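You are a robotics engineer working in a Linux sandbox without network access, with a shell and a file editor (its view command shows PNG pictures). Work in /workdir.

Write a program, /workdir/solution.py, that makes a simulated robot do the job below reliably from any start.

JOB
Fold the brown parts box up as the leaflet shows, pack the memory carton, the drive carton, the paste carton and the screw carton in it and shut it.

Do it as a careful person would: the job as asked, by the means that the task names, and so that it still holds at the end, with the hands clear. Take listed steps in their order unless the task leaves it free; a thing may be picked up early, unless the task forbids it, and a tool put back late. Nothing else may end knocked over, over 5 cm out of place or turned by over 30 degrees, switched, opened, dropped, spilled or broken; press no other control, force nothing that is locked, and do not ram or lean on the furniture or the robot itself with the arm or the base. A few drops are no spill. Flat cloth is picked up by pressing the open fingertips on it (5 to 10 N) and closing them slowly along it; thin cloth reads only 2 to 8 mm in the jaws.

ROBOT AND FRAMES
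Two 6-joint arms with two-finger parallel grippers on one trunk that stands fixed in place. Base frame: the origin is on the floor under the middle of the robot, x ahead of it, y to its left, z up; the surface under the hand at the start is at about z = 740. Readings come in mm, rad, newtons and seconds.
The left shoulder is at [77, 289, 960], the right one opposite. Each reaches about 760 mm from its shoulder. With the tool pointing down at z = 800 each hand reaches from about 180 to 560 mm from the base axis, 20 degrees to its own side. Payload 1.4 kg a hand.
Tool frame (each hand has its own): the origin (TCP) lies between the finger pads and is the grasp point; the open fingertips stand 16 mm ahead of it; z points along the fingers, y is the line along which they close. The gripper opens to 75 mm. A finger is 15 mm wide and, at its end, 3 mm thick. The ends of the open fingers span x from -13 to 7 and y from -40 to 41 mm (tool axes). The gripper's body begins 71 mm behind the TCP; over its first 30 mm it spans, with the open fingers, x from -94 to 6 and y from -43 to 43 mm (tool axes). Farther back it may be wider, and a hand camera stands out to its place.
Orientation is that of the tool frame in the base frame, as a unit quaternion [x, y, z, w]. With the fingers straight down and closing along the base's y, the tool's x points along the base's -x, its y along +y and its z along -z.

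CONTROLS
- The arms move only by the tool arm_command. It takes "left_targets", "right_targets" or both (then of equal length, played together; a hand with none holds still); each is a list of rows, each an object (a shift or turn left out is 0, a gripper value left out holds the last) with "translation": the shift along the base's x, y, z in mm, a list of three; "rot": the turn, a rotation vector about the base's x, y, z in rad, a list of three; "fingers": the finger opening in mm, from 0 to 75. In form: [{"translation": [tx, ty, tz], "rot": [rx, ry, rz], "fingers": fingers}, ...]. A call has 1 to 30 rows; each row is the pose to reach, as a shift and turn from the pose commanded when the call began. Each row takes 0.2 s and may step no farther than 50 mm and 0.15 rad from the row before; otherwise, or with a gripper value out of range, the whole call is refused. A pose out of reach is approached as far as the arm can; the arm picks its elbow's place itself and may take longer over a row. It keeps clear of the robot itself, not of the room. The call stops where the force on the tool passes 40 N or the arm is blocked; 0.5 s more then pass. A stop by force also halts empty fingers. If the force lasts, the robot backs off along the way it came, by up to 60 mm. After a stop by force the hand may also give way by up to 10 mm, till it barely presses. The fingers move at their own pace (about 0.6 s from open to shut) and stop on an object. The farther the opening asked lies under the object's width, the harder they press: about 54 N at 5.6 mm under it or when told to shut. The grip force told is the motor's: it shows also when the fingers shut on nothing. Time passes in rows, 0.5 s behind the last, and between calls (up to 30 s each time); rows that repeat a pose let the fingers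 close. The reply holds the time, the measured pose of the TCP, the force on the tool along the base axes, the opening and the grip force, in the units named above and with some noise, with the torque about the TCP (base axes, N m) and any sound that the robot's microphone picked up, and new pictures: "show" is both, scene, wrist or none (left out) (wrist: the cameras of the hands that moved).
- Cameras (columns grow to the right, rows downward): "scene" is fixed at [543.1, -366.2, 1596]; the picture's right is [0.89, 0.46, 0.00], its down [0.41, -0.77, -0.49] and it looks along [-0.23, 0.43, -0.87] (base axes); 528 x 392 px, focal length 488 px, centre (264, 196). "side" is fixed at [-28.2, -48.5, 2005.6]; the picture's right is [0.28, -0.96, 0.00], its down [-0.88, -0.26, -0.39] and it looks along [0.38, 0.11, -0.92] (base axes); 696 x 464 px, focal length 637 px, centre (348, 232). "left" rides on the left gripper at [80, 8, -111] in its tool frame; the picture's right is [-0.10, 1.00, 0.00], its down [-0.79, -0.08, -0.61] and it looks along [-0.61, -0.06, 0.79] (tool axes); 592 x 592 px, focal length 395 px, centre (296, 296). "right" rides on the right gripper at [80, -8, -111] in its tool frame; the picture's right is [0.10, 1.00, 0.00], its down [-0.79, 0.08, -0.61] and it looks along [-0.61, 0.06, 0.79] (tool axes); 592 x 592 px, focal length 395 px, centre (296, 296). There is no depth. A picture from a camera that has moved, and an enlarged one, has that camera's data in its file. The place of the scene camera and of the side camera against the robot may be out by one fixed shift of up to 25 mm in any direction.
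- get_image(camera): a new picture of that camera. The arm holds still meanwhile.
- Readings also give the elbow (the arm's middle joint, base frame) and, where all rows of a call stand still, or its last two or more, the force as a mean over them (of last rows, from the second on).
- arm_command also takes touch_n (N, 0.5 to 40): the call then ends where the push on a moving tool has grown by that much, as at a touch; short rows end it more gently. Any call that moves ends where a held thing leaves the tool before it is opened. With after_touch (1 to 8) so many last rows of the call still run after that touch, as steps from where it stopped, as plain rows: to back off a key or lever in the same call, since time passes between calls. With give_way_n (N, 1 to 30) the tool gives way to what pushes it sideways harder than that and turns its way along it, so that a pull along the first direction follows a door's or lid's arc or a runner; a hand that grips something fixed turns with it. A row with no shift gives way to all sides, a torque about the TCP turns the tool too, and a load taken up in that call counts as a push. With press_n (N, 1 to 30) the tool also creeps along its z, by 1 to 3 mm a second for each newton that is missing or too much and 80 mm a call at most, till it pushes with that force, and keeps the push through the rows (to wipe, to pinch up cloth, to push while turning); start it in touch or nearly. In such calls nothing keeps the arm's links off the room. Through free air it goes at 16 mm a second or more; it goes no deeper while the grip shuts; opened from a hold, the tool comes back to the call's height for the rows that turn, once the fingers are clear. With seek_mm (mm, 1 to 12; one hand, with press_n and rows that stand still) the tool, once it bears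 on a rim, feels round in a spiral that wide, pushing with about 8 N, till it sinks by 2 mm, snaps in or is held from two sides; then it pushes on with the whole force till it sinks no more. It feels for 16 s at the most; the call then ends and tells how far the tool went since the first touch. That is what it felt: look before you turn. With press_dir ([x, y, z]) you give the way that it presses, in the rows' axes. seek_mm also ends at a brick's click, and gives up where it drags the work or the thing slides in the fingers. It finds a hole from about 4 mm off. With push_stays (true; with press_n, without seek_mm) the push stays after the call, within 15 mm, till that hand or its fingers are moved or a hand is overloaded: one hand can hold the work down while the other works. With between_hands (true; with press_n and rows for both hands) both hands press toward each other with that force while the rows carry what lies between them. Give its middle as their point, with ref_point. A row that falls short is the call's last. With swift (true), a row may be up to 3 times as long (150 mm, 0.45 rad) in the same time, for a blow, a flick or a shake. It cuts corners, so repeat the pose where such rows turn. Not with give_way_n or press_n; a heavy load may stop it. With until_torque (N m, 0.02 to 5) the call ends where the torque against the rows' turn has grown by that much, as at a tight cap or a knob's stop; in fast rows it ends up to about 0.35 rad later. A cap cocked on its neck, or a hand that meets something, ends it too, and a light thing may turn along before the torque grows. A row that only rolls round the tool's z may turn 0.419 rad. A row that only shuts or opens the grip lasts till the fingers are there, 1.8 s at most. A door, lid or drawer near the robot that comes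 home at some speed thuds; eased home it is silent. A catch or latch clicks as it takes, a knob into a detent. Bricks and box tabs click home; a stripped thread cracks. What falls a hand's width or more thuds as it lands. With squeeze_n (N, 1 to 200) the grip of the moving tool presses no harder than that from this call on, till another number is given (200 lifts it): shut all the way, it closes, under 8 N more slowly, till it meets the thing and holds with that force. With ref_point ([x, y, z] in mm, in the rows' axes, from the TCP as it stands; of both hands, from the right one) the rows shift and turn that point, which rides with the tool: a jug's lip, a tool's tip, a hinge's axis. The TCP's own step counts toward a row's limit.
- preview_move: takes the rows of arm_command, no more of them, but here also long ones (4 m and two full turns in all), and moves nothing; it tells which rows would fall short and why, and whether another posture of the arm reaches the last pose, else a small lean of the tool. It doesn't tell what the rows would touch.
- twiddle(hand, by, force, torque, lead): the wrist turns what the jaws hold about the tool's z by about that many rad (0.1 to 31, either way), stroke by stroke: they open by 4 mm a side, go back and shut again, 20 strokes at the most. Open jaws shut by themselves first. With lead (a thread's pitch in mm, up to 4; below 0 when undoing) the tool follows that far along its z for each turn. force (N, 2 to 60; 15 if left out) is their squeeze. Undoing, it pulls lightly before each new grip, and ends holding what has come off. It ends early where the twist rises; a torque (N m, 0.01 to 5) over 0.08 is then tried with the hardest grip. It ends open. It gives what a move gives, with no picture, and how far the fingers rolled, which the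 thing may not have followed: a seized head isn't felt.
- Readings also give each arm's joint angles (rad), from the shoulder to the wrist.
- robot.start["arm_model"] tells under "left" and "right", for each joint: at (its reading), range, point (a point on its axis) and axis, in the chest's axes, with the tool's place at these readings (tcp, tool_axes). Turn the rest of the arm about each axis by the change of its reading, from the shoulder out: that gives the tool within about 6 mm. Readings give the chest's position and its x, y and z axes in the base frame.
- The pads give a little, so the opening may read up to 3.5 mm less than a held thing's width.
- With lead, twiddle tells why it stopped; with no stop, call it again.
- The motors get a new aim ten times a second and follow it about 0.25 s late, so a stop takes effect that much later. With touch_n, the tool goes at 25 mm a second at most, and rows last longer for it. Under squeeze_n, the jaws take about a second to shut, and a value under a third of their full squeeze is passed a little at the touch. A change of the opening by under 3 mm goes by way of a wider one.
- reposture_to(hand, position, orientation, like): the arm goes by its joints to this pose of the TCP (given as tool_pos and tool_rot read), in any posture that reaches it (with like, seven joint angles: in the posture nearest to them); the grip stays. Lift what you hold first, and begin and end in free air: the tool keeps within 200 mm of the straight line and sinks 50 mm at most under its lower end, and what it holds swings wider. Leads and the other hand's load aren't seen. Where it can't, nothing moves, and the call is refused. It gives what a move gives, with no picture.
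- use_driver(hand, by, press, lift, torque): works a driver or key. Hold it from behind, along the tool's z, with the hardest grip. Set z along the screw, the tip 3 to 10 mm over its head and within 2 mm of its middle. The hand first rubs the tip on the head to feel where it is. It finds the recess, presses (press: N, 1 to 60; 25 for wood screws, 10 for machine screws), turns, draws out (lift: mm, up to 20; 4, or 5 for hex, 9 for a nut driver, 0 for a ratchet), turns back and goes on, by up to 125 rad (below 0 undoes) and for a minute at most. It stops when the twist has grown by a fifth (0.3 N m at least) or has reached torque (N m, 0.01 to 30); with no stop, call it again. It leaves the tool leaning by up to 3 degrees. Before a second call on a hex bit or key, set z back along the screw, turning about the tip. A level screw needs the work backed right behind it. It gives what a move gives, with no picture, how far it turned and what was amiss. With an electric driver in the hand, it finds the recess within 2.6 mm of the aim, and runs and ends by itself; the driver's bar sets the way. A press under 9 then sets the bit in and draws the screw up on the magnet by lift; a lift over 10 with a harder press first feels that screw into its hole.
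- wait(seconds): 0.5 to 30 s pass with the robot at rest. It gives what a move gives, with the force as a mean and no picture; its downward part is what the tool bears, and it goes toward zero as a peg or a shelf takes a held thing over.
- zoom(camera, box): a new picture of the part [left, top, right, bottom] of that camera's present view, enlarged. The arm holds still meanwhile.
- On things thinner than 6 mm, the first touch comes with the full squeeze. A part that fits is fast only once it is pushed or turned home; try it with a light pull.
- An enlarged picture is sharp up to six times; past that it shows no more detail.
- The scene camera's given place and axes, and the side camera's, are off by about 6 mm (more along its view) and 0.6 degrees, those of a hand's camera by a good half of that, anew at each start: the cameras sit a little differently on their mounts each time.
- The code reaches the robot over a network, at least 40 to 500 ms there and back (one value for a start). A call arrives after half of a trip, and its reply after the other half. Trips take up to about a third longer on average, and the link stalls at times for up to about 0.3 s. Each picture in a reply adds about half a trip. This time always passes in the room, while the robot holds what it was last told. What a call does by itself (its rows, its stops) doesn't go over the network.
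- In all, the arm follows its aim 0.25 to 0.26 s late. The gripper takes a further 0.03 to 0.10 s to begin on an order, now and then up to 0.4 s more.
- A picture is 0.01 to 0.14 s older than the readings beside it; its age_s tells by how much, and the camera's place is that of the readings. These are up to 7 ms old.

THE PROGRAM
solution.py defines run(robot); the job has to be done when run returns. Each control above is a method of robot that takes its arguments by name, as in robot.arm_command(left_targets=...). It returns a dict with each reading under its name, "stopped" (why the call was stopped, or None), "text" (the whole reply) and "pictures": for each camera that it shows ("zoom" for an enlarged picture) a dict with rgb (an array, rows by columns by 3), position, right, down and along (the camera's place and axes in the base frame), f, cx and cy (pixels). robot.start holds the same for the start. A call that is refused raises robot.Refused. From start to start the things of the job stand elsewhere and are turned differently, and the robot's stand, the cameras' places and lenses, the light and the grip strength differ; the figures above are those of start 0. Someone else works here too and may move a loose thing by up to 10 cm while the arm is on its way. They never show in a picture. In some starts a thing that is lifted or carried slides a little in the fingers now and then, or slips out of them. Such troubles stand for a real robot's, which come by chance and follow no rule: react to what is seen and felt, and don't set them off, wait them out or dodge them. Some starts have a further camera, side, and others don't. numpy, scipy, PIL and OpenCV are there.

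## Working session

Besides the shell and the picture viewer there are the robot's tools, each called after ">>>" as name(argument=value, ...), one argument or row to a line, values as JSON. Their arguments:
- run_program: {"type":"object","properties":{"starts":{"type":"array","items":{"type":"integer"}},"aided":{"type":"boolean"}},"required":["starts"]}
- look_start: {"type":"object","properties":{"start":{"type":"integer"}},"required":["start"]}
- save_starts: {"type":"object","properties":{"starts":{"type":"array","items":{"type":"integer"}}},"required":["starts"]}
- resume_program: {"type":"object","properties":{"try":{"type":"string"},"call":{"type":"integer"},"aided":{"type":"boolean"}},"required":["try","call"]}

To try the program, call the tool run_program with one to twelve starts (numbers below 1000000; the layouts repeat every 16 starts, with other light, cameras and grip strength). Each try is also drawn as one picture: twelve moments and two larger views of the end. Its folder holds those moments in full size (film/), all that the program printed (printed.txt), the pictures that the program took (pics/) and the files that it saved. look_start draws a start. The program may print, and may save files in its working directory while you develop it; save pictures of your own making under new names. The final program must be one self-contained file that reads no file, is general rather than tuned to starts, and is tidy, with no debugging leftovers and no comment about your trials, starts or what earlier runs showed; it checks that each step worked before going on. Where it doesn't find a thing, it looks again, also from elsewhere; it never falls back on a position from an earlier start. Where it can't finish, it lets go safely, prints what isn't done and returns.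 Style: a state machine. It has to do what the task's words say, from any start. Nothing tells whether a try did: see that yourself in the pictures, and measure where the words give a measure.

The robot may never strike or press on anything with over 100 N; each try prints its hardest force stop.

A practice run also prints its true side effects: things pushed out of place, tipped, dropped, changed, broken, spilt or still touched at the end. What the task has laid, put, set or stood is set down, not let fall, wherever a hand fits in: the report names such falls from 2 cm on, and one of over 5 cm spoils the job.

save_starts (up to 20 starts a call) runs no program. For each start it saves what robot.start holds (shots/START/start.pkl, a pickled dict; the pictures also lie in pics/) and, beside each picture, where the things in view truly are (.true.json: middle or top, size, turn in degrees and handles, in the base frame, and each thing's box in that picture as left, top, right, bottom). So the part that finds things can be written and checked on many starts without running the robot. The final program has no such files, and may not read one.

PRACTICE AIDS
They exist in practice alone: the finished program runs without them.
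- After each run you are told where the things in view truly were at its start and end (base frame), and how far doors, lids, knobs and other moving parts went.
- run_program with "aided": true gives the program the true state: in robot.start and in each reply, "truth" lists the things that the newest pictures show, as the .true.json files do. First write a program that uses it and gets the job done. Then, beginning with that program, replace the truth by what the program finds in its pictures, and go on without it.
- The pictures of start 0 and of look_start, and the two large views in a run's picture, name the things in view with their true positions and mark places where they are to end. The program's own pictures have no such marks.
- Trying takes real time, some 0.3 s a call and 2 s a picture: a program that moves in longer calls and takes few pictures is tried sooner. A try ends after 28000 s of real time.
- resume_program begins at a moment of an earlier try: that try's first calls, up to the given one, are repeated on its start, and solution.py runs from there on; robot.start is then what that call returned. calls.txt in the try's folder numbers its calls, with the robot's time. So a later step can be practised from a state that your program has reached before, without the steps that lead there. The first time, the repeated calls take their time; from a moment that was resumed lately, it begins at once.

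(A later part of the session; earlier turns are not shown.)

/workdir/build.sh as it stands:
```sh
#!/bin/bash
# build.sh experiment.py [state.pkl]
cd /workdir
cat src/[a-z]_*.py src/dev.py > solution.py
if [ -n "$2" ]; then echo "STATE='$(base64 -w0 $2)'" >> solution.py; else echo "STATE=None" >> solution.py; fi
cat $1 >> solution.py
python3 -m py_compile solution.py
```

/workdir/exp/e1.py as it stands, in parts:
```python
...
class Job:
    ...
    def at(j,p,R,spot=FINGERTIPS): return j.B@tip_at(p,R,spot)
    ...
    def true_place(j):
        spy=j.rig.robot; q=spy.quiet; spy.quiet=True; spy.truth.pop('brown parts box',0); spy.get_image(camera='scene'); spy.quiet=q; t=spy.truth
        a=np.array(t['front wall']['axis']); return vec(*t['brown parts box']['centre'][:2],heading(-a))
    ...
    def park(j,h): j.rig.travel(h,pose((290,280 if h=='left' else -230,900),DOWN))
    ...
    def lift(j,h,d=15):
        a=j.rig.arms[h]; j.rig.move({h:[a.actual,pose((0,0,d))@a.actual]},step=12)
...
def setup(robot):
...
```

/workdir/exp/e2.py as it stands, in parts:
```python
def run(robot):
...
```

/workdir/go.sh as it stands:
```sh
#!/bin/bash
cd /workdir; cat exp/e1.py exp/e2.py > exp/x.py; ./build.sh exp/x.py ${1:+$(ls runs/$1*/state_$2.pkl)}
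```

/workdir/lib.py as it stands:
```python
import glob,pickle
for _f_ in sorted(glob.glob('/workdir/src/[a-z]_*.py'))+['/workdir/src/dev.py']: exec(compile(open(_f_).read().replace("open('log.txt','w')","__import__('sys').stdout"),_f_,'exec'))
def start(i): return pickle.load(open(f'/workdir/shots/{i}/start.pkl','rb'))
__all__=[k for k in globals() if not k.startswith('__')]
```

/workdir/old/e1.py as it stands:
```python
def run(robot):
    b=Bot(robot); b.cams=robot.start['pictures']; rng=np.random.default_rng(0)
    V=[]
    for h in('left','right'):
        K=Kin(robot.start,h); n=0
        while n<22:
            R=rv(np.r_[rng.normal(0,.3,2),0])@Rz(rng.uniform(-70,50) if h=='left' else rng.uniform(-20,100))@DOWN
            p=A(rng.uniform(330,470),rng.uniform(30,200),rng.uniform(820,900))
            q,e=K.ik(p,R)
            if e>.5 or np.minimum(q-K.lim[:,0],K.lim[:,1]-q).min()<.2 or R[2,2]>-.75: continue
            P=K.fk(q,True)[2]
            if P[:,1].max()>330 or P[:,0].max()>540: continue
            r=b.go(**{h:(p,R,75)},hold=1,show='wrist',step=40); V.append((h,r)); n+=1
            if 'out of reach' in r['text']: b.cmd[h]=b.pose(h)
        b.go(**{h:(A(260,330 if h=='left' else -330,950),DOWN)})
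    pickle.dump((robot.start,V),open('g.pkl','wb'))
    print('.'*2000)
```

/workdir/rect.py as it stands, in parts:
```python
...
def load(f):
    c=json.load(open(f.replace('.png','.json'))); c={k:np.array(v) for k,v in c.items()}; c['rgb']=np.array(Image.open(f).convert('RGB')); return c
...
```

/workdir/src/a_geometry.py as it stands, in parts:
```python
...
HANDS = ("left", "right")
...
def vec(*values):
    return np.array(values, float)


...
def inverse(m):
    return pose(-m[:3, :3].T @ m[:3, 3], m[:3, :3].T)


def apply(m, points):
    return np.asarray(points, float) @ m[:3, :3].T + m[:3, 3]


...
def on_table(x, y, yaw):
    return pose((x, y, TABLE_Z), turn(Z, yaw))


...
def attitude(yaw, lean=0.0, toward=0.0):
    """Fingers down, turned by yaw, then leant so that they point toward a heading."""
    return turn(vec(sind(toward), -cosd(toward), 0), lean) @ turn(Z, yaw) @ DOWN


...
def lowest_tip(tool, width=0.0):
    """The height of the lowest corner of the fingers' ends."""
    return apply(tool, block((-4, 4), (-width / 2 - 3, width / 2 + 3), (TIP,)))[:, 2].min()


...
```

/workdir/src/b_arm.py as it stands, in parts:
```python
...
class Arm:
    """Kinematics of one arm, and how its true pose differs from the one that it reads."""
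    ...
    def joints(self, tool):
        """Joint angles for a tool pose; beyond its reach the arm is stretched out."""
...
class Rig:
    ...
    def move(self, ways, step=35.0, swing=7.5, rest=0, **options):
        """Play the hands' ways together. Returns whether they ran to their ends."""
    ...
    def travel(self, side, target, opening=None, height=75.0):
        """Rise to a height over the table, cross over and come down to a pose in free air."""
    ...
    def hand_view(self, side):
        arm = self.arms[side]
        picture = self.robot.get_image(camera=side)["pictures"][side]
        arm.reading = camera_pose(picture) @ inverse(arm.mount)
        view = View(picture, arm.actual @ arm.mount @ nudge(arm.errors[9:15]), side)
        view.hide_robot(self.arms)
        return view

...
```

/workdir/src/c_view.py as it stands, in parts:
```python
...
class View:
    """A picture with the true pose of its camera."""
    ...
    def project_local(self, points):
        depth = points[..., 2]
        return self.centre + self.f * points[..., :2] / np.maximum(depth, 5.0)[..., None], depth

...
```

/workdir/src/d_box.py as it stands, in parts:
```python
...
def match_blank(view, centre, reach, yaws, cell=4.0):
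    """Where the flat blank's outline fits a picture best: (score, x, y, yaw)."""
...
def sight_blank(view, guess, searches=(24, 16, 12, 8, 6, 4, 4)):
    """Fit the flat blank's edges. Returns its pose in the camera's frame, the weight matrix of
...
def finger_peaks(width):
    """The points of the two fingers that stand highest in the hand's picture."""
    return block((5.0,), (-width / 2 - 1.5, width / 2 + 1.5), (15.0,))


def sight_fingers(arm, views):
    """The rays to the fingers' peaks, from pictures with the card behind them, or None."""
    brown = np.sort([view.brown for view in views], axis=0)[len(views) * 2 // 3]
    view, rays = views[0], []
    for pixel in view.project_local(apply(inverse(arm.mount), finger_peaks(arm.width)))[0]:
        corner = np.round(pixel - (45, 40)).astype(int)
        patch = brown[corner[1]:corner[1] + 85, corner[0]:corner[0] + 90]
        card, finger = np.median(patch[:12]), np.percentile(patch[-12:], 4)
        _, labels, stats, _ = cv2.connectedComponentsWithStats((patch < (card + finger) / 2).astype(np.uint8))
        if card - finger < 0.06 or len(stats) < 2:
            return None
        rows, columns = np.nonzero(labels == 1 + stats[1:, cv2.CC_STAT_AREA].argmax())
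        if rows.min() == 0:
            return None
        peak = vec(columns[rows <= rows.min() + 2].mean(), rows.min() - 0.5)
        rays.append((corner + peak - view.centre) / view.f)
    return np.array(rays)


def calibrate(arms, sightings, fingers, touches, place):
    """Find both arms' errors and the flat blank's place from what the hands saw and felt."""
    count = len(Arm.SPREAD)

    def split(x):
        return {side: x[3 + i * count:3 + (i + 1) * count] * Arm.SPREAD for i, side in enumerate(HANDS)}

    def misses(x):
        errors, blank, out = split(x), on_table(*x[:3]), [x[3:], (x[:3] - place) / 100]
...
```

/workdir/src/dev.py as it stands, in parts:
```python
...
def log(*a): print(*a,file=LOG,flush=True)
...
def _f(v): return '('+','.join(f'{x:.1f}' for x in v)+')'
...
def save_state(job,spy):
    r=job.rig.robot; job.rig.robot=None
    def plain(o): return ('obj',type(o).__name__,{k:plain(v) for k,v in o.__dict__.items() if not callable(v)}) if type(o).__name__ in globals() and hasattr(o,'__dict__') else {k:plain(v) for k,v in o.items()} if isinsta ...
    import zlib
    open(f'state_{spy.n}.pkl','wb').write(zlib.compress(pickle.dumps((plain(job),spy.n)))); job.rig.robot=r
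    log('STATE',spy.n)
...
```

```bash
cd /workdir; cat exp/e1.py exp/e2.py; cat srch.py s2.py; ls runs | tail -5; ls pics start0/pics
```

```text
def level(angle): return vec(cosd(angle),sind(angle),0)
def across(out,cam,along,inward=0):
    l=np.cross(Z,level(out))*cam
    return turn(np.cross(Z,level(out)),inward)@attitude(heading(-l),along,heading(l))
def moment(angle,length): return 4.5*length/136*(4.4+min(angle,24)+0.41*max(0,angle-24))
class Job:
    @property
    def B(j): return on_table(*j.place)
    def at(j,p,R,spot=FINGERTIPS): return j.B@tip_at(p,R,spot)
    def push(j,h,p,R,F,spot=FINGERTIPS): return j.rig.arms[h].pushing(j.at(p,R,spot),j.B[:3,:3]@F,spot)
    def peek(j,p=(0,0,20),size=420,cam='scene'): j.rig.robot.peek(cam,j.cams[cam],apply(j.B,p),size)
    def true_place(j):
        spy=j.rig.robot; q=spy.quiet; spy.quiet=True; spy.truth.pop('brown parts box',0); spy.get_image(camera='scene'); spy.quiet=q; t=spy.truth
        a=np.array(t['front wall']['axis']); return vec(*t['brown parts box']['centre'][:2],heading(-a))
    def sync(j): j.place=j.true_place()+j.off; log('place',j.place)
    def park(j,h): j.rig.travel(h,pose((290,280 if h=='left' else -230,900),DOWN))
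    def hold(j,h,p,R,f=22):
        p=vec(*p,3); p[2]+=743-lowest_tip(j.at(p,R)); j.rig.travel(h,j.at(p+6*Z,R),0); j.rig.move({h:[j.at(p,R),j.push(h,p,R,(0,0,-3)),j.push(h,p-Z,R,(0,0,-f))]},step=10)
    def lift(j,h,d=15):
        a=j.rig.arms[h]; j.rig.move({h:[a.actual,pose((0,0,d))@a.actual]},step=12)
    def slide(j,h,p,R,goal):
        a=j.rig.arms[h]; p=vec(*p,3); j.rig.travel(h,j.at(p+6*Z,R),70); j.rig.move({h:[j.push(h,p,R,(0,0,-8))]},step=5)
        grip=inverse(j.B)@a.actual; G=on_table(*goal)@grip; aim=G
        for _ in range(2):
            j.rig.move({h:[a.pushing(aim,(0,0,-8))]},step=10,swing=3); e=G[:3,3]-a.actual[:3,3]; aim=pose(e*(1,1,0))@aim
        j.lift(h); j.sync()
    def fold(j,h,c,out,width,length,R,top,look=None):
        o=level(out); s=np.sign((R@Y)@o); c=vec(*c,0); a=j.rig.arms[h]
        x=4*np.sign(-(R@X)[2].round(2)); w0,w1=width+12,width+1; s0,s1=(x,s*w0/2,TIP),(x,s*w1/2,TIP)
        p0=c+o*(width+5)
        j.rig.travel(h,j.at(p0+8*Z,R,s0),w0)
        j.rig.move({h:[j.at(p0,R,s0),j.push(h,p0,R,(0,0,-6),s0)]},step=5)
        z=apply(inverse(j.B)@a.actual,s0)[2]; c[2]=z+0.3; p=c+o*width
        j.rig.move({h:[(j.push(h,p,R,-6*Z-2*o,s1),w1),w1,j.push(h,p,R,-5*Z-5*o,s1),j.push(h,p,R,-2*Z-5*o,s1)]},step=8)
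        way=[]
        for t in np.r_[0,4,np.linspace(10,top,int(top/10))]:
            r=width-10*np.clip((t-25)/65,0,1); rad=o*cosd(t)+Z*sind(t); tan=-o*sind(t)+Z*cosd(t)
            way.append(j.push(h,c+1.5*Z+r*rad-1.5*tan,R,tan*moment(t,length)/r-rad*5*max(0,1-t/70),s1))
        j.rig.move({h:way},step=14,rest=1)
        if look is not None: j.peek(look,300)
        back=[j.at(c+1.5*Z+(width-8+(top-t)*0.15)*(o*cosd(t)+Z*sind(t)),R,s1) for t in np.linspace(top,top-80,6)[1:]]
        j.rig.move({h:back+[pose((0,0,25))@back[-1]]},step=20)
        if look is not None: j.peek(look,300)
def setup(robot):
    spy=Spy(robot)
    if STATE: j=load_state(spy); spy.box=lambda:j.B; return j,spy
    j=Job(); j.rig=rig=Rig(spy); spy.rig=rig; j.cams={c:{k:v for k,v in robot.start['pictures'][c].items() if k!='rgb'} for c in('scene','side')}
    spy.quiet=True
    rig.move({'left':[pose((330,200,960),DOWN)],'right':[pose((300,-300,950),DOWN)]})
    v=rig.hand_view('left'); m=match_blank(v,(430,200),180,range(-36,37,3))
    j.place=np.array(m[1:]); S=[]; TO=[]
    views={'left':[((-90,20,200),0,0,0),((-20,30,150),-70,0,0),((-40,60,150),50,0,0),((0,-50,110),-20,25,-60),((0,-40,70),-60,10,180),((10,90,110),10,25,20),((-70,-40,70),-80,15,-90)],
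           'right':[((-70,-100,150),30,15,60),((0,-130,110),90,15,90),((-30,-60,110),0,30,70),((20,-60,120),60,35,50),((-70,-100,80),70,15,0),((30,-110,80),140,25,70)]}
    touches={'left':[((-70,30),attitude(-80)),((50,30),attitude(60,15,-60))],'right':[((-30,-100),attitude(30,15,0)),((20,-40),attitude(60,30,60))]}
    for h in HANDS:
        a=rig.arms[h]
        for k,(p,yaw,lean,to) in enumerate(views[h]):
            try: rig.travel(h,j.at(p,attitude(yaw,lean,to)),0)
            except Trouble as e: log(e); continue
            v=rig.hand_view(h); g=j.place
            if k<2: g=match_blank(v,g,70,g[2]+np.arange(-10,11,2))[1:]
            seen,W,n=sight_blank(v,on_table(*g))
            if n>80: S.append((h,a.joints(a.reading),seen,W))
            j.place,size=calibrate(rig.arms,S,TO,j.place)
        log(h,j.place,a.errors,size)
        for p,R in touches[h]:
            rig.travel(h,j.at((*p,14),R)); base=a.force[2]
            for z in np.arange(8,-14,-3):
                rig.move({h:[j.at((*p,z),R)]},rest=1)
                if a.force[2]>6: break
            log('touch',z,a.force,lowest_tip(a.actual)); TO.append((h,a.joints(a.reading))); j.lift(h)
        j.place,size=calibrate(rig.arms,S,TO,j.place); log(h,j.place,a.errors,size)
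        j.park(h)
    j.off=j.place-j.true_place(); log('off',j.off); spy.box=lambda:j.B; spy.quiet=False
    save_state(j,spy)
    return j,spy
def run(robot):
    j,spy=setup(robot); rig=j.rig
    j.slide('left',(0,30),attitude(0),(430,90,0))
    save_state(j,spy)
    j.park('left')
    j.hold('right',(10,-35),attitude(65,35,65))
    j.fold('left',(-86.7,30),180,49,136,across(180,-1,-15,3),170,(-60,0,20))
    j.fold('left',(86.7,30),0,49,136,across(0,1,-15,3),170,(60,0,20))
    j.park('left'); j.lift('right'); j.park('right'); j.peek(); j.sync(); save_state(j,spy)
from lib import *
import itertools,sys
st=start(4); A={h:Arm(h,st) for h in HANDS}
def across(out,cam,along,inward=0):
    # closing axis along 'out'; cam=+1: camera to the left of out ; along: lean so tips point toward camera side (+)
    o=vec(cosd(out),sind(out),0); l=np.cross(Z,o)*cam
    return turn(np.cross(Z,o),inward)@attitude(heading(-l),along,heading(l))
def foldq(arm,B,c,out,w,R,top=170):
    o=vec(cosd(out),sind(out),0); Q=[];room=9
    spot=(0,np.sign((R@Y)@o)*(w+2)/2,TIP)
    for a in (0,45,90,130,top):
        r=w-10*min(1,a/90); t=-o*sind(a)+Z*cosd(a); F=4*t if a>50 else -5*o
        T=B@tip_at(c+r*(o*cosd(a)+Z*sind(a)),R,spot); P=arm.pushing(T,B[:3,:3]@F,spot)
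        room=min(room,arm.room(T),arm.room(P)); Q.append(_solids(arm,arm.joints(P),50))
    return room,Q
def holdq(arm,B,p,R,f=22):
    T=B@tip_at(p,R); P=arm.pushing(T,(0,0,-f)); S=_solids(arm,arm.joints(T),0)
    low=min(v[:,2].min() for k,v in S.items() if k not in('f1','f2'))-740
    return min(arm.room(T),arm.room(P)),[S,_solids(arm,arm.joints(P),0)],low
def gap(Q1,Q2): return min(_gap(a,b) for a in Q1 for b in Q2)
if __name__=='__main__':
  for yaw in (-10,0,10):
    Bs=[on_table(x,150,yaw) for x in (370,435)]
    for name,c,out in (('LS',vec(-86.7,30,0),180),('RS',vec(86.7,30,0),0)):
        print(yaw,name,[(cam,al,[round(foldq(A['left'],B,c,out,49,across(out,cam,al,3))[0],2) for B in Bs]) for cam in(-1,1) for al in(-30,-15,0,15,30) if min(foldq(A['left'],B,c,out,49,across(out,cam,al,3))[0] for B in Bs)>0].__repr__().replace('np.float64',''))
    for name,c,out in (('IW',vec(0,-127,0),-90),('FW',vec(0,-45,20),-90)):
        print(yaw,name,[(cam,al,[round(foldq(A['right'],B,c,out,49,across(out,cam,al,3),130)[0],2) for B in Bs]) for cam in(-1,1) for al in(-45,-30,-15,0,15,30) if min(foldq(A['right'],B,c,out,49,across(out,cam,al,3),130)[0] for B in Bs)>0].__repr__().replace('np.float64',''))
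    print('hold',[(le,to,[round(float(holdq(A['right'],B,(0,-40,3),attitude(to,le,to))[0]),2) for B in Bs]) for le in (20,30,40) for to in (50,80)])
from srch import *
Bs=[on_table(x,y,0) for x,y in ((370,150),(435,150))]
for name,u,out,cands in (('LS',-86.7,180,[(-1,-30),(-1,-15),(1,15),(1,30)]),('RS',86.7,0,[(1,-15),(1,-30),(-1,15),(-1,30)])):
  res=[]
  for cam,al in cands:
    W=[foldq(A['left'],B,vec(u,45,0),out,49,across(out,cam,al,3)) for B in Bs]
    for p in ((0,-50),(-np.sign(u)*25,-50)):
      for le,to,ro in ((30,70,0),(40,60,0),(40,90,0),(45,90,-70),(45,90,60)):
        H=[holdq(A['right'],B,(*p,3),attitude(to+ro,le,to)) for B in Bs]
        res.append((min(gap(w[1][2:],h[1][:1]) for w,h in zip(W,H)),round(min(w[0] for w in W),2),round(min(h[0] for h in H),2),round(H[0][2]),cam,al,p,le,to,ro))
  for r in sorted(res,reverse=True)[:40:2]: print(name,str(r).replace('np.float64',''))
018_start4
019_start4
020_start4
021_start4
022_start3
pics:
m.png
o.png
scenes.png

start0/pics:
000_left.json
000_left.png
000_right.json
000_right.png
000_scene.json
000_scene.png
000_side.json
000_side.png
```

View /workdir/start0/pics/000_side.png

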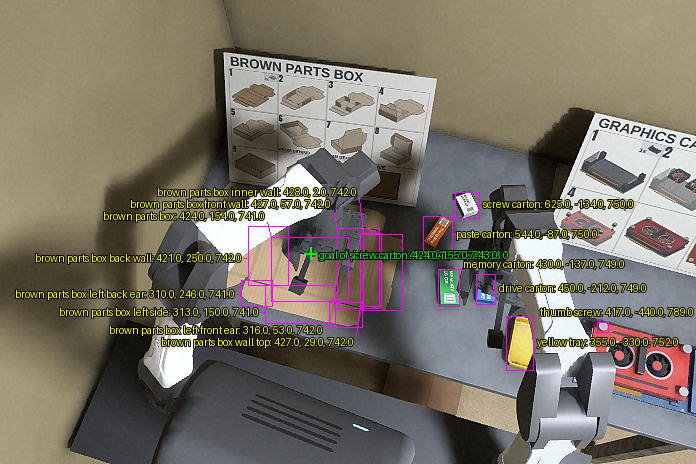

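```bash
cd /workdir; ls runs/022_start3 runs/022_start3/film; cat runs/022_start3/log.txt | cut -c1-200 | head -60; ls shots/3 shots/3/pics; python3 -c "
import json
d=json.load(open('shots/3/pics/000_scene.true.json'))
for t in (d if isinstance(d,list) else d.get('things',d)): print(json.dumps(t)[:400])
"
```

```text
runs/022_start3:
calls.txt
film
film.png
log.txt
p079.jpg
p081.jpg
pics
printed.txt
solution.py
state_65.pkl
state_71.pkl

runs/022_start3/film:
00_0s.png
01_14s.png
02_26s.png
03_39s.png
04_50s.png
05_63s.png
06_74s.png
07_86s.png
08_94s.png
09_102s.png
10_114s.png
11_122s.png
left [456.8 147.7  -0.8] [ 0.   0.   0.3 -0.2  0.8 -2.  -1.  -3.2 -5.6 -2.  -1.8 -1.1  0.4 -0.2  0.1 -0.1  0.  -0. ] [1.7 1.7 2.8 2.  2.  1.5 1.3]
touch -10 [-2.4 -0.4 11.4] 735.1760289138641
touch -10 [-3.   0.7  7. ] 734.6362928776782
left [456.3 147.2  -0.9] [ 0.  -0.2  0.9 -1.   0.6 -2.  -0.3 -3.3  3.3 -1.8 -5.7  4.1  0.5 -0.2  0.1 -0.1  0.5  0.1] [ 2.1  2.4  2.3  2.3  1.8  2.4  1.7 -0.1 -0.4]
right [456.8 149.9  -0.4] [ 0.3  0.3  0.1  1.2  1.3  2.4  5.1 -0.4 -4.4  0.5  0.   8.5  0.1  0.  -0.1  0.2  0.1  0.2] [ 2.1  2.4  2.3  2.4  1.9  2.3  1.6  1.6  2.7  1.3  2.   3.1  0.6 -0.1 -0.4]
touch -7 [-2.4 -3.   7.9] 737.2890665052221
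touch -7 [-2.7 -2.3  9.2] 737.5840343174297
right [457.4 150.6  -0.3] [ 0.2  0.1  0.3  1.2  1.3  2.4  6.6 -0.3 -2.3  0.7 -2.6 12.3  0.1  0.  -0.1 -0.1  0.5  0.5] [ 2.1  2.4  2.3  2.4  1.9  2.3  1.6  2.   2.1  1.8  1.9  2.7  0.9 -0.1 -0.4 -0.4  
off [-1.6  1.6  0.2]
STATE 65
 #66 97s l tip(-0.6,29.7,10.4) lag(-1,-0,1) F(-1,-0,3) g70.2
 #67 98s l tip(0.3,30.7,2.3) lag(-3,0,4) F(1,-0,8) g70.1
 #68 100s l tip(-18.4,-19.2,4.0) lag(5,9,7) F(5,4,13) g69.8
 #69 101s l tip(-23.9,-30.3,4.0) lag(7,9,7) F(7,4,14) g69.6
 #70 102s l tip(-24.4,-28.0,16.6) lag(-0,2,-2) F(1,0,-2) g70.2
place [434.4  95.6  -1.5]
STATE 71
 #72 105s l tip(-147.4,181.9,144.3) lag(2,1,0) F(3,0,1) g70.2
 #73 108s r tip(10.4,-36.1,14.2) lag(0,-1,3) F(-2,-0,3) g0.0
 #74 110s r tip(3.3,-43.6,-1.6) lag(32,36,28) F(2,3,20) g0.0
 #75 114s l tip(-110.9,27.0,13.2) lag(-1,1,3) F(0,-0,2) g61.1
 #76 115s l tip(-110.8,28.6,3.9) lag(-0,1,3) F(-1,0,8) g61.1
 #77 117s l tip(-108.3,28.6,4.8) lag(-22,10,-3) F(-8,3,4) g51.0
 #78 120s l tip(-61.2,21.1,51.1) lag(-45,-4,41) F(-9,3,8) g49.4
   !#78 left hand out of reach, approached as far as the arm can: row 10 (row 10: the arm would meet the other arm; short by 4.0 mm and 0.0 rad)
 #79 T LS=-1 (436,94,741,-2,0)
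 #80 121s l tip(-66.2,17.4,42.9) lag(-3,-8,-41) F(4,-1,-2) g50.1
   !#80 stopped in row 3 (right hand): the force on the tool passed its limit at 40 N (the readings are from after the stop) (hand on the other arm); the commanded pose is now th
 #81 T (445,91,741,-1,0)
 #82 122s l tip(-58.7,18.8,76.6) lag(-168,-2,66) F(-7,1,-1) g60.6
   !#82 left hand out of reach, approached as far as the arm can: row 2 (row 2: the arm would meet the other arm; short by 17.0 mm and 0.0 rad)
shots/3:
pics
start.pkl

shots/3/pics:
000_left.json
000_left.png
000_left.true.json
000_right.json
000_right.png
000_right.true.json
000_scene.json
000_scene.png
000_scene.true.json
000_side.json
000_side.png
000_side.true.json
{"name": "brown parts box", "centre": [459.0, 149.0, 741.0], "size": [173.0, 143.0, 3.0], "yaw": -1.0, "tilt": 0, "foot_top_z": [740.0, 743.0], "box": [255, 165, 340, 213]}
{"name": "memory carton", "centre": [562.0, -151.0, 749.0], "size": [76.0, 38.0, 18.0], "yaw": 95.0, "tilt": 0, "foot_top_z": [740.0, 758.0], "box": [305, 270, 331, 312]}
{"name": "brown parts box inside", "top": [459.0, 151.0, 743.0], "size": [146.0, 106.0], "yaw": -1.0}
{"name": "drive carton", "centre": [674.0, -203.0, 749.0], "size": [60.0, 36.0, 18.0], "yaw": 27.0, "tilt": 0, "foot_top_z": [740.0, 758.0], "box": [359, 315, 404, 346]}
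{"name": "paste carton", "centre": [597.0, -272.0, 750.0], "size": [72.0, 26.0, 20.0], "yaw": 3.0, "tilt": 0, "foot_top_z": [740.0, 760.0], "box": [301, 339, 351, 370]}
{"name": "screw carton", "centre": [416.0, -141.0, 750.0], "size": [46.0, 34.0, 20.0], "yaw": 48.0, "tilt": 0, "foot_top_z": [740.0, 760.0], "box": [227, 254, 257, 282]}
{"name": "yellow tray", "centre": [455.0, -330.0, 752.0], "size": [100.0, 100.0, 25.0], "yaw": -90.0, "tilt": 0, "foot_top_z": [740.0, 765.0], "box": [183, 324, 266, 392]}
{"name": "brown parts box left side", "centre": [347.0, 151.0, 741.0], "moves": "turns", "axis": [0.01, 1.0, 0.0], "pivot": [372.0, 150.0, 741.0], "now": -0.0, "shut_open": [90.0, 0.0], "box": [235, 163, 272, 198]}
{"name": "brown parts box left front ear", "centre": [346.0, 53.0, 741.0], "handles": [[356.0, 30.0, 741.0]], "moves": "turns", "axis": [-1.0, 0.01, 0.0], "pivot": [346.0, 83.0, 741.0], "now": -0.0, "shut_open": [90.0, 0.0], "box": [230, 194, 254, 214]}
{"name": "thumb screw", "centre": [433.0, -440.0, 789.0], "size": [17.0, 17.0, 26.0], "yaw": -90.0, "tilt": 0, "foot_top_z": [776.0, 802.0]}
{"name": "brown parts box left back ear", "centre": [349.0, 247.0, 741.0], "handles": [[359.0, 267.0, 741.0]], "moves": "turns", "axis": [1.0, -0.01, 0.0], "pivot": [348.0, 219.0, 741.0], "now": 0.0, "shut_open": [90.0, 0.0], "box": [255, 153, 277, 166]}
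{"name": "brown parts box front wall", "centre": [457.0, 53.0, 741.0], "moves": "turns", "axis": [-1.0, 0.01, 0.0], "pivot": [458.0, 78.0, 741.0], "now": -0.0, "shut_open": [90.0, 0.0], "box": [247, 198, 330, 228]}
{"name": "thumb screw", "centre": [517.0, -440.0, 789.0], "size": [17.0, 17.0, 26.0], "yaw": -90.0, "tilt": 0, "foot_top_z": [776.0, 802.0]}
{"name": "brown parts box inner wall", "centre": [457.0, -2.0, 741.0], "handles": [[456.0, -18.0, 741.0]], "moves": "turns", "axis": [-1.0, 0.01, 0.0], "pivot": [457.0, 22.0, 741.0], "now": 0.0, "shut_open": [90.0, 0.0], "box": [242, 213, 323, 244]}
{"name": "brown parts box wall top", "centre": [457.0, 25.0, 741.0], "moves": "turns", "axis": [-1.0, 0.01, 0.0], "pivot": [457.0, 29.0, 741.0], "now": -0.0, "shut_open": [90.0, 0.0], "box": [248, 211, 324, 229]}
{"name": "cracked fan", "centre": [565.0, -335.0, 747.0], "size": [50.0, 50.0, 14.0], "yaw": -82.0, "tilt": 0, "foot_top_z": [740.0, 754.0], "box": [278, 367, 315, 392]}
```

```bash
cd /workdir; python3 - <<'E'
s=open('exp/e1.py').read()
i=s.index("    j.place=np.array(m[1:]); S=[]")
s=s[:i]+'''    j.place=np.array(m[1:]); S=[]; TO=[]; FI=[]
    views={'left':[((-90,20,200),0,0,0),((-20,30,150),-70,0,0),((-40,60,150),50,0,0),((0,-50,110),-20,25,-60),((0,-40,70),-60,10,180),((10,90,110),10,25,20),((-70,-40,70),-80,15,-90)],
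           'right':[((-70,-100,150),30,15,60),((0,-130,110),90,15,90),((-30,-60,110),0,30,70),((20,-60,120),60,35,50),((-70,-100,80),70,15,0),((30,-110,80),140,25,70)]}
    touches={'left':[((-70,30),attitude(-80)),((50,30),attitude(60,15,-60))],'right':[((-30,-100),attitude(30,15,0)),((20,-40),attitude(60,30,60))]}
    for h in HANDS:
        a=rig.arms[h]; V=[]
        for k,(p,yaw,lean,to) in enumerate(views[h]):
            try: rig.travel(h,j.at(p,attitude(yaw,lean,to)),75)
            except Trouble as e: log(e); continue
            v=rig.hand_view(h); g=j.place; V.append(v)
            if k<2: g=match_blank(v,g,70,g[2]+np.arange(-10,11,2))[1:]
            seen,W,n=sight_blank(v,on_table(*g))
            if n>80: S.append((h,a.joints(a.reading),seen,W))
            j.place,size=calibrate(rig.arms,S,FI,TO,j.place)
        rays=sight_fingers(a,V); log('rays',None if rays is None else rays.ravel()*v.f)
        if rays is not None: FI.append((h,a.width,rays))
        j.place,size=calibrate(rig.arms,S,FI,TO,j.place)
        log(h,j.place,a.errors,size)
        for p,R in touches[h]:
            rig.travel(h,j.at((*p,14),R),0); out=[]
            for z in np.arange(6,-14,-3):
                rig.move({h:[j.at((*p,z),R)]},rest=1); out.append(_f((lowest_tip(a.actual)-743,a.force[2])))
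                if a.force[2]>9: break
            log('touch',*out); j.lift(h)
        j.park(h)
    pickle.dump((S,FI,{h:a for h,a in rig.arms.items()} and None),open('cal.pkl','wb'))
    j.off=j.place-j.true_place(); log('off',j.off); spy.box=lambda:j.B; spy.quiet=False
    save_state(j,spy)
    return j,spy
'''
s=s.replace("for c in('scene','side')}","for c in('scene','side') if c in robot.start['pictures']}")
open('exp/e1.py','w').write(s)
open('exp/e2.py','w').write('''def run(robot):
    j,spy=setup(robot); rig=j.rig
''')
E
./go.sh
```

```text
(no output)
```

>>> run_program(
  starts=[3,4,12],
  aided=true,
)

```text
start 3: the program ran to its end; ended at 91 s after 62 calls; force stops 0; side effects: none; picture: runs/023_start3/film.png
truly, at the start (base frame, mm): brown parts box middle [459.0, 149.0, 741.0], turned -1.0 degrees; memory carton middle [562.0, -151.0, 749.0], turned 95.0 degrees; brown parts box inside top [459.0, 151.0, 743.0], turned -1.0 degrees; drive carton middle [674.0, -203.0, 749.0], turned 27.0 degrees; paste carton middle [597.0, -272.0, 750.0], turned 3.0 degrees; screw carton middle [416.0, -141.0, 750.0], turned 48.0 degrees; yellow tray middle [455.0, -330.0, 752.0], turned -90.0 degrees; brown parts box left side middle [347.0, 151.0, 741.0], turned to -0.0 degrees (shut 90.0, open 0.0); brown parts box left front ear middle [346.0, 53.0, 741.0], turned to -0.0 degrees (shut 90.0, open 0.0); thumb screw middle [433.0, -440.0, 789.0], turned -90.0 degrees; brown parts box left back ear middle [349.0, 247.0, 741.0], turned to 0.0 degrees (shut 90.0, open 0.0); brown parts box front wall middle [457.0, 53.0, 741.0], turned to -0.0 degrees (shut 90.0, open 0.0); thumb screw middle [517.0, -440.0, 789.0], turned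 -90.0 degrees; brown parts box inner wall middle [457.0, -2.0, 741.0], turned to 0.0 degrees (shut 90.0, open 0.0); brown parts box wall top middle [457.0, 25.0, 741.0], turned to -0.0 degrees (shut 90.0, open 0.0); cracked fan middle [565.0, -335.0, 747.0], turned -82.0 degrees
truly, at the end (base frame, mm): brown parts box middle [460.0, 151.0, 741.0], turned -1.0 degrees; memory carton middle [562.0, -151.0, 749.0], turned 95.0 degrees; brown parts box inside top [460.0, 153.0, 743.0], turned -1.0 degrees; drive carton middle [674.0, -203.0, 749.0], turned 27.0 degrees; paste carton middle [597.0, -272.0, 750.0], turned 3.0 degrees; screw carton middle [416.0, -141.0, 750.0], turned 48.0 degrees; brown parts box left back ear middle [350.0, 248.0, 742.0], turned to 0.0 degrees (shut 90.0, open 0.0); brown parts box left lid wing middle [362.0, 342.0, 742.0], turned to 0.0 degrees (shut 90.0, open 0.0); brown parts box left side middle [349.0, 152.0, 742.0], turned to 0.1 degrees (shut 90.0, open 0.0); brown parts box back wall middle [461.0, 247.0, 741.0], turned to -0.0 degrees (shut 90.0, open 0.0); brown parts box lid middle [462.0, 338.0, 742.0], turned to 0.0 degrees (shut 90.0, open 0.0); yellow tray middle [455.0, -330.0, 752.0], turned -90.0 degrees; thumb screw middle [433.0, -440.0, 789.0], turned -90.0 degrees; brown parts box lid flap middle [463.0, 425.0, 742.0], turned to -0.0 degrees (shut 90.0, open 0.0); brown parts box left front ear middle [348.0, 55.0, 742.0], turned to 0.0 degrees (shut 90.0, open 0.0); brown parts box right lid wing middle [563.0, 340.0, 742.0], turned to 0.0 degrees (shut 90.0, open 0.0)
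truly, parts that move: brown parts box left side turns from 90 (shut) to 0 (open) degrees: -0 at the start, -0 to 0.1 on the way, 0.1 at the end; brown parts box left front ear turns from 90 (shut) to 0 (open) degrees: -0 at the start, -0 to -0 on the way, 0 at the end; brown parts box left back ear turns from 90 (shut) to 0 (open) degrees: 0 at the start, 0 to 0 on the way, 0 at the end; brown parts box front wall turns from 90 (shut) to 0 (open) degrees: -0 at the start, -0 to -0 on the way, 0 at the end; brown parts box inner wall turns from 90 (shut) to 0 (open) degrees: 0 at the start, 0 to 0 on the way, 0 at the end; brown parts box wall top turns from 90 (shut) to 0 (open) degrees: -0 at the start, -0 to 0.1 on the way, 0.1 at the end; brown parts box back wall turns from 90 (shut) to 0 (open) degrees: -0 at the start, -0 to -0 on the way, -0 at the end; brown parts box left lid wing turns from 90 (shut) to 0 (open) degrees: 0 at the start, 0 to 0 on the way, 0 at the end

start 4: the program ran to its end; ended at 99 s after 59 calls; force stops 0; side effects: none; picture: runs/023_start4/film.png
truly, at the start (base frame, mm): brown parts box middle [432.0, 163.0, 741.0], turned 3.0 degrees; memory carton middle [314.0, -54.0, 749.0], turned 180.0 degrees; brown parts box inside top [432.0, 165.0, 743.0], turned 3.0 degrees; drive carton middle [576.0, -72.0, 749.0], turned 109.0 degrees; paste carton middle [497.0, -112.0, 750.0], turned -138.0 degrees; screw carton middle [299.0, -158.0, 750.0], turned -164.0 degrees; yellow tray middle [355.0, -280.0, 752.0], turned -90.0 degrees; brown parts box left front ear middle [326.0, 60.0, 741.0], turned to -0.0 degrees (shut 90.0, open 0.0); brown parts box left side middle [321.0, 158.0, 741.0], turned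 to 0.0 degrees (shut 90.0, open 0.0); brown parts box inner wall middle [439.0, 12.0, 741.0], turned to -0.0 degrees (shut 90.0, open 0.0); cracked fan middle [465.0, -285.0, 747.0], turned -82.0 degrees; brown parts box wall top middle [438.0, 39.0, 741.0], turned to -0.0 degrees (shut 90.0, open 0.0); thumb screw middle [333.0, -390.0, 789.0], turned -90.0 degrees; brown parts box left back ear middle [317.0, 253.0, 741.0], turned to 0.0 degrees (shut 90.0, open 0.0); brown parts box front wall middle [437.0, 67.0, 741.0], turned to -0.0 degrees (shut 90.0, open 0.0); thumb screw middle [417.0, -390.0, 789.0], turned -90.0 degrees
truly, at the end (base frame, mm): brown parts box middle [433.0, 164.0, 741.0], turned 3.0 degrees; memory carton middle [314.0, -54.0, 749.0], turned 180.0 degrees; brown parts box inside top [433.0, 165.0, 743.0], turned 3.0 degrees; drive carton middle [576.0, -72.0, 749.0], turned 109.0 degrees; paste carton middle [497.0, -112.0, 750.0], turned -138.0 degrees; screw carton middle [299.0, -158.0, 750.0], turned -164.0 degrees; brown parts box left back ear middle [317.0, 254.0, 742.0], turned to 0.1 degrees (shut 90.0, open 0.0); yellow tray middle [355.0, -280.0, 752.0], turned -90.0 degrees; brown parts box left lid wing middle [324.0, 349.0, 742.0], turned to 0.0 degrees (shut 90.0, open 0.0); thumb screw middle [333.0, -390.0, 789.0], turned -90.0 degrees; brown parts box left side middle [322.0, 158.0, 742.0], turned to 0.1 degrees (shut 90.0, open 0.0); brown parts box back wall middle [428.0, 260.0, 741.0], turned to 0.0 degrees (shut 90.0, open 0.0); thumb screw middle [417.0, -390.0, 789.0], turned -90.0 degrees; brown parts box lid middle [424.0, 351.0, 742.0], turned to -0.0 degrees (shut 90.0, open 0.0); cracked fan middle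 [465.0, -285.0, 747.0], turned -82.0 degrees; black fan middle [375.0, -434.0, 775.0], turned -90.0 degrees
truly, parts that move: brown parts box left front ear turns from 90 (shut) to 0 (open) degrees: -0 at the start, -0 to -0 on the way, 0 at the end; brown parts box left side turns from 90 (shut) to 0 (open) degrees: 0 at the start, 0 to 0.1 on the way, 0.1 at the end; brown parts box inner wall turns from 90 (shut) to 0 (open) degrees: -0 at the start, -0 to -0 on the way, 0 at the end; brown parts box wall top turns from 90 (shut) to 0 (open) degrees: -0 at the start, -0 to 0.1 on the way, 0.1 at the end; brown parts box left back ear turns from 90 (shut) to 0 (open) degrees: 0 at the start, 0 to 0.1 on the way, 0.1 at the end; brown parts box front wall turns from 90 (shut) to 0 (open) degrees: -0 at the start, -0 to -0 on the way, 0 at the end; brown parts box back wall turns from 90 (shut) to 0 (open) degrees: -0 at the start, -0 to 0.1 on the way, 0 at the end; brown parts box right side turns from 90 (shut) to 0 (open) degrees: 0 at the start, 0 to 0 on the way, 0 at the end

start 12: the program crashed; ended at 37 s after 20 calls; force stops 2, the hardest at 40 N; side effects: parcel is still touched; picture: runs/023_start12/film.png
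truly, at the start (base frame, mm): brown parts box middle [416.0, 199.0, 741.0], turned 6.0 degrees; memory carton middle [302.0, -5.0, 749.0], turned -87.0 degrees; brown parts box inside top [415.0, 201.0, 743.0], turned 6.0 degrees; drive carton middle [406.0, -99.0, 749.0], turned -80.0 degrees; paste carton middle [313.0, -112.0, 750.0], turned 71.0 degrees; screw carton middle [461.0, -20.0, 750.0], turned 33.0 degrees; thumb screw middle [333.0, -500.0, 789.0], turned -90.0 degrees; thumb screw middle [333.0, -340.0, 789.0], turned -90.0 degrees; red shroud middle [375.0, -420.0, 787.0], turned -90.0 degrees; black fan middle [375.0, -456.0, 775.0], turned -90.0 degrees; black fan middle [375.0, -384.0, 775.0], turned -90.0 degrees; thumb screw middle [417.0, -500.0, 789.0], turned -90.0 degrees; graphics card middle [371.0, -417.0, 766.0], turned -90.0 degrees; thumb screw middle [417.0, -340.0, 789.0], turned -90.0 degrees; brown parts box left side middle [305.0, 187.0, 741.0], turned to 0.0 degrees (shut 90.0, open 0.0); brown parts box left front ear middle [316.0, 90.0, 741.0], turned to -0.0 degrees (shut 90.0, open 0.0)
truly, at the end (base frame, mm): brown parts box middle [415.0, 197.0, 741.0], turned 6.0 degrees; memory carton middle [302.0, -5.0, 749.0], turned -87.0 degrees; brown parts box inside top [415.0, 199.0, 743.0], turned 6.0 degrees; drive carton middle [406.0, -99.0, 749.0], turned -80.0 degrees; paste carton middle [313.0, -112.0, 750.0], turned 71.0 degrees; screw carton middle [461.0, -20.0, 750.0], turned 33.0 degrees; brown parts box right side middle [525.0, 209.0, 742.0], turned to 0.2 degrees (shut 90.0, open 0.0); brown parts box back wall middle [405.0, 293.0, 742.0], turned to 0.2 degrees (shut 90.0, open 0.0); brown parts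 box right back ear middle [515.0, 304.0, 742.0], turned to 0.6 degrees (shut 90.0, open 0.0); brown parts box front wall middle [425.0, 102.0, 742.0], turned to 0.4 degrees (shut 90.0, open 0.0); brown parts box right front ear middle [535.0, 112.0, 742.0], turned to 0.2 degrees (shut 90.0, open 0.0); thumb screw middle [333.0, -340.0, 789.0], turned -90.0 degrees; brown parts box lid middle [395.0, 384.0, 742.0], turned to -0.2 degrees (shut 90.0, open 0.0); brown parts box right lid wing middle [495.0, 397.0, 742.0], turned to 0.0 degrees (shut 90.0, open 0.0); brown parts box wall top middle [428.0, 74.0, 742.0], turned to -0.0 degrees (shut 90.0, open 0.0); brown parts box left side middle [304.0, 186.0, 742.0], turned to 0.3 degrees (shut 90.0, open 0.0)
truly, parts that move: brown parts box left side turns from 90 (shut) to 0 (open) degrees: 0 at the start, 0 to 0.3 on the way, 0.3 at the end; brown parts box left front ear turns from 90 (shut) to 0 (open) degrees: -0 at the start, -0 to 0.1 on the way, 0.1 at the end; brown parts box left back ear turns from 90 (shut) to 0 (open) degrees: 0 at the start, 0 to 0.3 on the way, 0.3 at the end; brown parts box back wall turns from 90 (shut) to 0 (open) degrees: -0 at the start, -0 to 0.2 on the way, 0.2 at the end; brown parts box front wall turns from 90 (shut) to 0 (open) degrees: -0 at the start, -0 to 0.4 on the way, 0.4 at the end; brown parts box right side turns from 90 (shut) to 0 (open) degrees: 0 at the start, 0 to 0.2 on the way, 0.2 at the end; brown parts box right back ear turns from 90 (shut) to 0 (open) degrees: 0 at the start, 0 to 0.6 on the way, 0.6 at the end; brown parts box lid turns from 90 (shut) to 0 (open) degrees: -0 at the start, -0.2 to -0 on the way, -0.2 at the end
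Traceback (most recent call last):
  File "solution.py", line 782, in run
    j,spy=setup(robot); rig=j.rig
          ~~~~~^^^^^^^
  File "solution.py", line 771, in setup
    rig.travel(h,j.at((*p,14),R),0); out=[]
    ~~~~~~~~~~^^^^^^^^^^^^^^^^^^^^^
  File "solution.py", line 330, in travel
    raise Trouble(f"the {side} hand was stopped on its way")
<run_path>.Trouble: the left hand was stopped on its way
```

```bash
cd /workdir; for r in $(ls -d runs/* | tail -3); do echo $r; cut -c1-230 $r/log.txt; done
```

```text
runs/023_start12
rays [-146.8   -3.   114.8  -57. ]
left [426.4 193.5   6.3] [-0.  -1.3  0.9 -0.2 -1.5 -1.7  6.5  0.2 17.9  5.7 -6.4 28.4  0.4 -0.4  1.7 -0.5  0.6  0.7] [ 9.6  2.5 14.2  4.3  3.2 13.1  8.7  2.2 -5.8 -1.5  6.6]
   !#18 stopped in row 2 (left hand): the force on the tool passed its limit at 40 N (the readings are from after the stop); the commanded pose is now the measured one
touch (21.2,16.0)
   !#20 stopped in row 24 (left hand): the force on the tool passed its limit at 40 N (the readings are from after the stop); the commanded pose is now the measured one
runs/023_start3
rays None
left [456.9 147.4  -0.7] [ 0.  -0.1  0.2 -0.   0.7 -2.  -0.6 -3.4 -5.4 -1.9 -2.5 -0.4  0.4 -0.1  0.   0.   0.   0.1] [2.2 1.2 3.1 2.7 1.4 1.5 1.3]
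touch (4.0,1.7) (0.9,2.7) (-1.1,2.4) (-4.1,2.4) (-6.1,6.9) (-6.9,10.8)
touch (2.6,1.4) (0.7,0.9) (-3.3,0.6) (-6.3,2.0) (-6.9,4.2) (-7.5,7.0) (-8.4,12.5)
rays [-117.8  -54.   110.7  -35. ]
right [457.  150.8  -0.4] [ 0.2  0.3  0.   1.3  1.2  2.6  5.5 -1.4 -1.7  1.2 -1.6 11.8  0.1 -0.   0.1  0.2  0.2  0.4] [ 2.2  1.2  3.1  2.7  1.4  1.5  1.3  1.   1.7  1.4  2.4  2.1  1.6  0.5  0.1 -0.  -0.3]
touch (2.8,0.5) (-0.8,1.7) (-1.4,3.3) (-2.4,8.8) (-3.0,11.5)
touch (2.3,1.9) (-0.4,2.0) (-1.2,4.9) (-1.8,7.0) (-2.6,12.2)
off [-3.  -0.2  0.2]
STATE 62
runs/023_start4
rays None
left [435.5 175.    3.2] [  0.1  -0.6   0.2  -4.8   1.8  -4.3 -16.5   4.8  -3.3   1.1   4.1   4.7   0.6  -0.1  -0.1  -0.1   0.1  -0.2] [2.7 2.7 3.  2.6 1.3 1.6 2.1]
touch (6.0,1.5) (1.9,1.6) (-2.0,0.9) (-3.6,2.5) (-4.8,12.2)
touch (4.1,2.0) (1.1,1.3) (-3.0,1.6) (-4.4,6.7) (-4.9,9.8)
rays [-105.5  -59.   108.4  -39. ]
right [434.2 170.3   2.4] [-0.4  0.1 -0.3  3.2 -2.   2.6 10.3 13.1 -3.1 -0.7  2.1  2.5  0.3  0.   0.   0.1  0.1  0.3] [ 2.7  2.8  3.   2.5  1.3  1.7  2.1  1.4  1.1  1.7  2.   2.2  1.8  0.7  0.8 -0.5 -0.4]
touch (3.5,0.7) (0.3,1.5) (-1.8,3.0) (-2.8,6.5) (-3.7,11.6)
touch (4.7,2.5) (-0.5,1.4) (-1.6,4.1) (-3.0,8.0) (-3.4,12.4)
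off [ 1.2  6.3 -0.5]
STATE 59
```

```bash
cd /workdir; ls runs/023_start3/pics | head -20; python3 - <<'E'
from lib import *
import glob
from PIL import Image
rows=[]
for run,i in (('023_start3',3),('023_start12',12)):
  st=start(i)
  for h in HANDS:
    fs=sorted(glob.glob(f'runs/{run}/pics/*_{h}.png'))
    if len(fs)<4: continue
    a=Arm(h,st); v=View(st['pictures'][h],np.eye(4))
    px=v.project_local(apply(inverse(a.mount),finger_peaks(75)))[0]; print(run,h,px,v.f)
    r=[]
    for f in fs[-4:-2]:
        im=np.array(Image.open(f).convert('RGB'))
        for p in px: cv2.circle(im,(int(p[0]),int(p[1])),2,(0,255,0),-1)
        r.append(im[180:400,60:540])
    rows.append(np.hstack(r))
Image.fromarray(np.vstack(rows)).save('pics/m.png')
E
```

```text
000_left.json
000_left.png
000_right.json
000_right.png
000_scene.json
000_scene.png
000_side.json
000_side.png
002_left.json
002_left.png
004_left.json
004_left.png
007_left.json
007_left.png
009_left.json
009_left.png
012_left.json
012_left.png
014_left.json
014_left.png
023_start3 left [[190.8 256. ]
 [401.2 238.5]] 395.0
023_start3 right [[191.1 241.1]
 [400.7 258.4]] 395.0
023_start12 left [[191.3 260.6]
 [401.3 242.7]] 395.0
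```

View /workdir/pics/m.png

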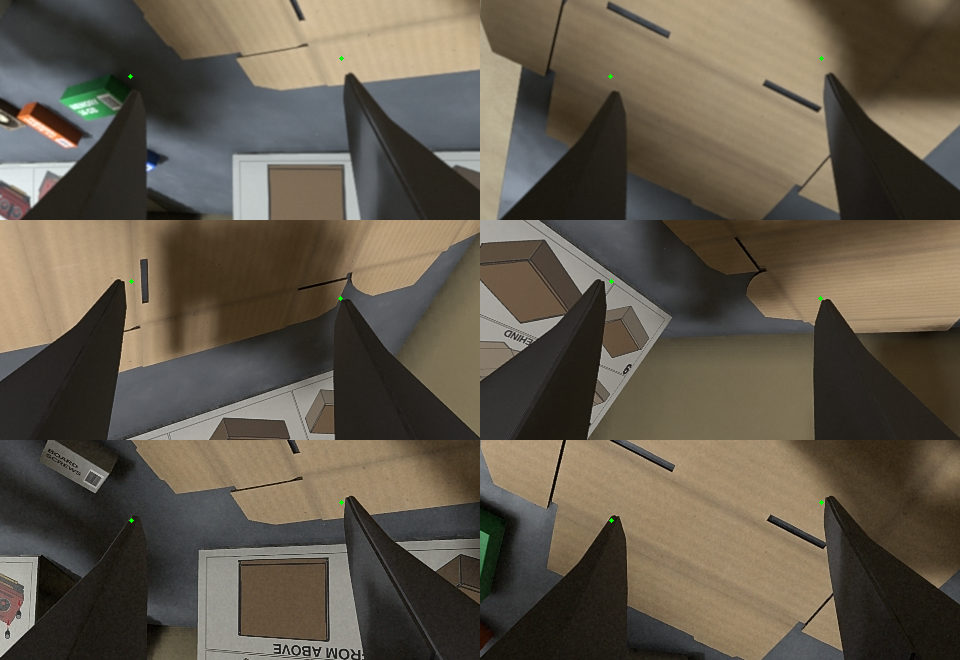

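```bash
cd /workdir; python3 - <<'E'
s=open('src/d_box.py').read()
i=s.index("def sight_fingers"); k=s.index("def calibrate")
s=s[:i]+'''def sight_fingers(arm, views):
    """The rays to the open fingers' peaks, which stay dark in all pictures, or None."""
    light = np.max([view.smooth[..., 0] for view in views], axis=0)
    view, peaks = views[0], []
    expected = view.project_local(apply(inverse(arm.mount), finger_peaks(arm.width)))[0]
    for pixel in expected:
        corner = np.round(pixel - (45, 40)).astype(int)
        patch = light[corner[1]:corner[1] + 85, corner[0]:corner[0] + 90]
        behind, finger = np.median(patch[:40]), np.percentile(patch[-12:], 6)
        dark = (patch < 0.45 * behind + 0.55 * finger).astype(np.uint8)
        _, labels, stats, _ = cv2.connectedComponentsWithStats(dark)
        if behind < 1.4 * finger or len(stats) < 2:
            return None
        rows, columns = np.nonzero(labels == 1 + stats[1:, cv2.CC_STAT_AREA].argmax())
        peaks.append(corner + vec(columns[rows <= rows.min() + 2].mean(), rows.min() - 0.5))
    shifts = peaks - expected
    if np.abs(shifts).max() > 34 or (np.abs(shifts[0] - shifts[1]) > (36, 7)).any():
        return None
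    return (peaks - view.centre) / view.f


'''+s[k:]
open('src/d_box.py','w').write(s)
E
python3 - <<'E'
from lib import *
import glob
from PIL import Image
rows=[]
for run,i in (('023_start3',3),('023_start12',12),('023_start4',4)):
  st=start(i)
  for h in HANDS:
    fs=sorted(glob.glob(f'runs/{run}/pics/*_{h}.png'))
    if len(fs)<4: continue
    a=Arm(h,st); V=[View({**st['pictures'][h],'rgb':np.array(Image.open(f).convert('RGB'))},np.eye(4)) for f in fs]
    r=sight_fingers(a,V); print(run,h,None if r is None else r.ravel()*395)
    im=cv2.resize(np.dstack([np.max([v.smooth[...,0] for v in V],0)]*3).astype(np.uint8),None,fx=3,fy=3)
    for p in r*395+V[0].centre: cv2.circle(im,(int(p[0]*3+1),int(p[1]*3+1)),2,(0,255,0),-1)
    rows.append(im[690:870,480:1300])
Image.fromarray(np.vstack(rows)).save('pics/m.png')
E
```

```text
023_start3 left [-100.9  -25.   114.5  -43. ]
023_start3 right [-117.2  -57.   110.7  -37. ]
023_start12 left [-100.8  -41.   114.9  -60. ]
023_start4 left [-112.2  -45.   108.4  -66. ]
023_start4 right [-105.   -61.   108.6  -42. ]
```

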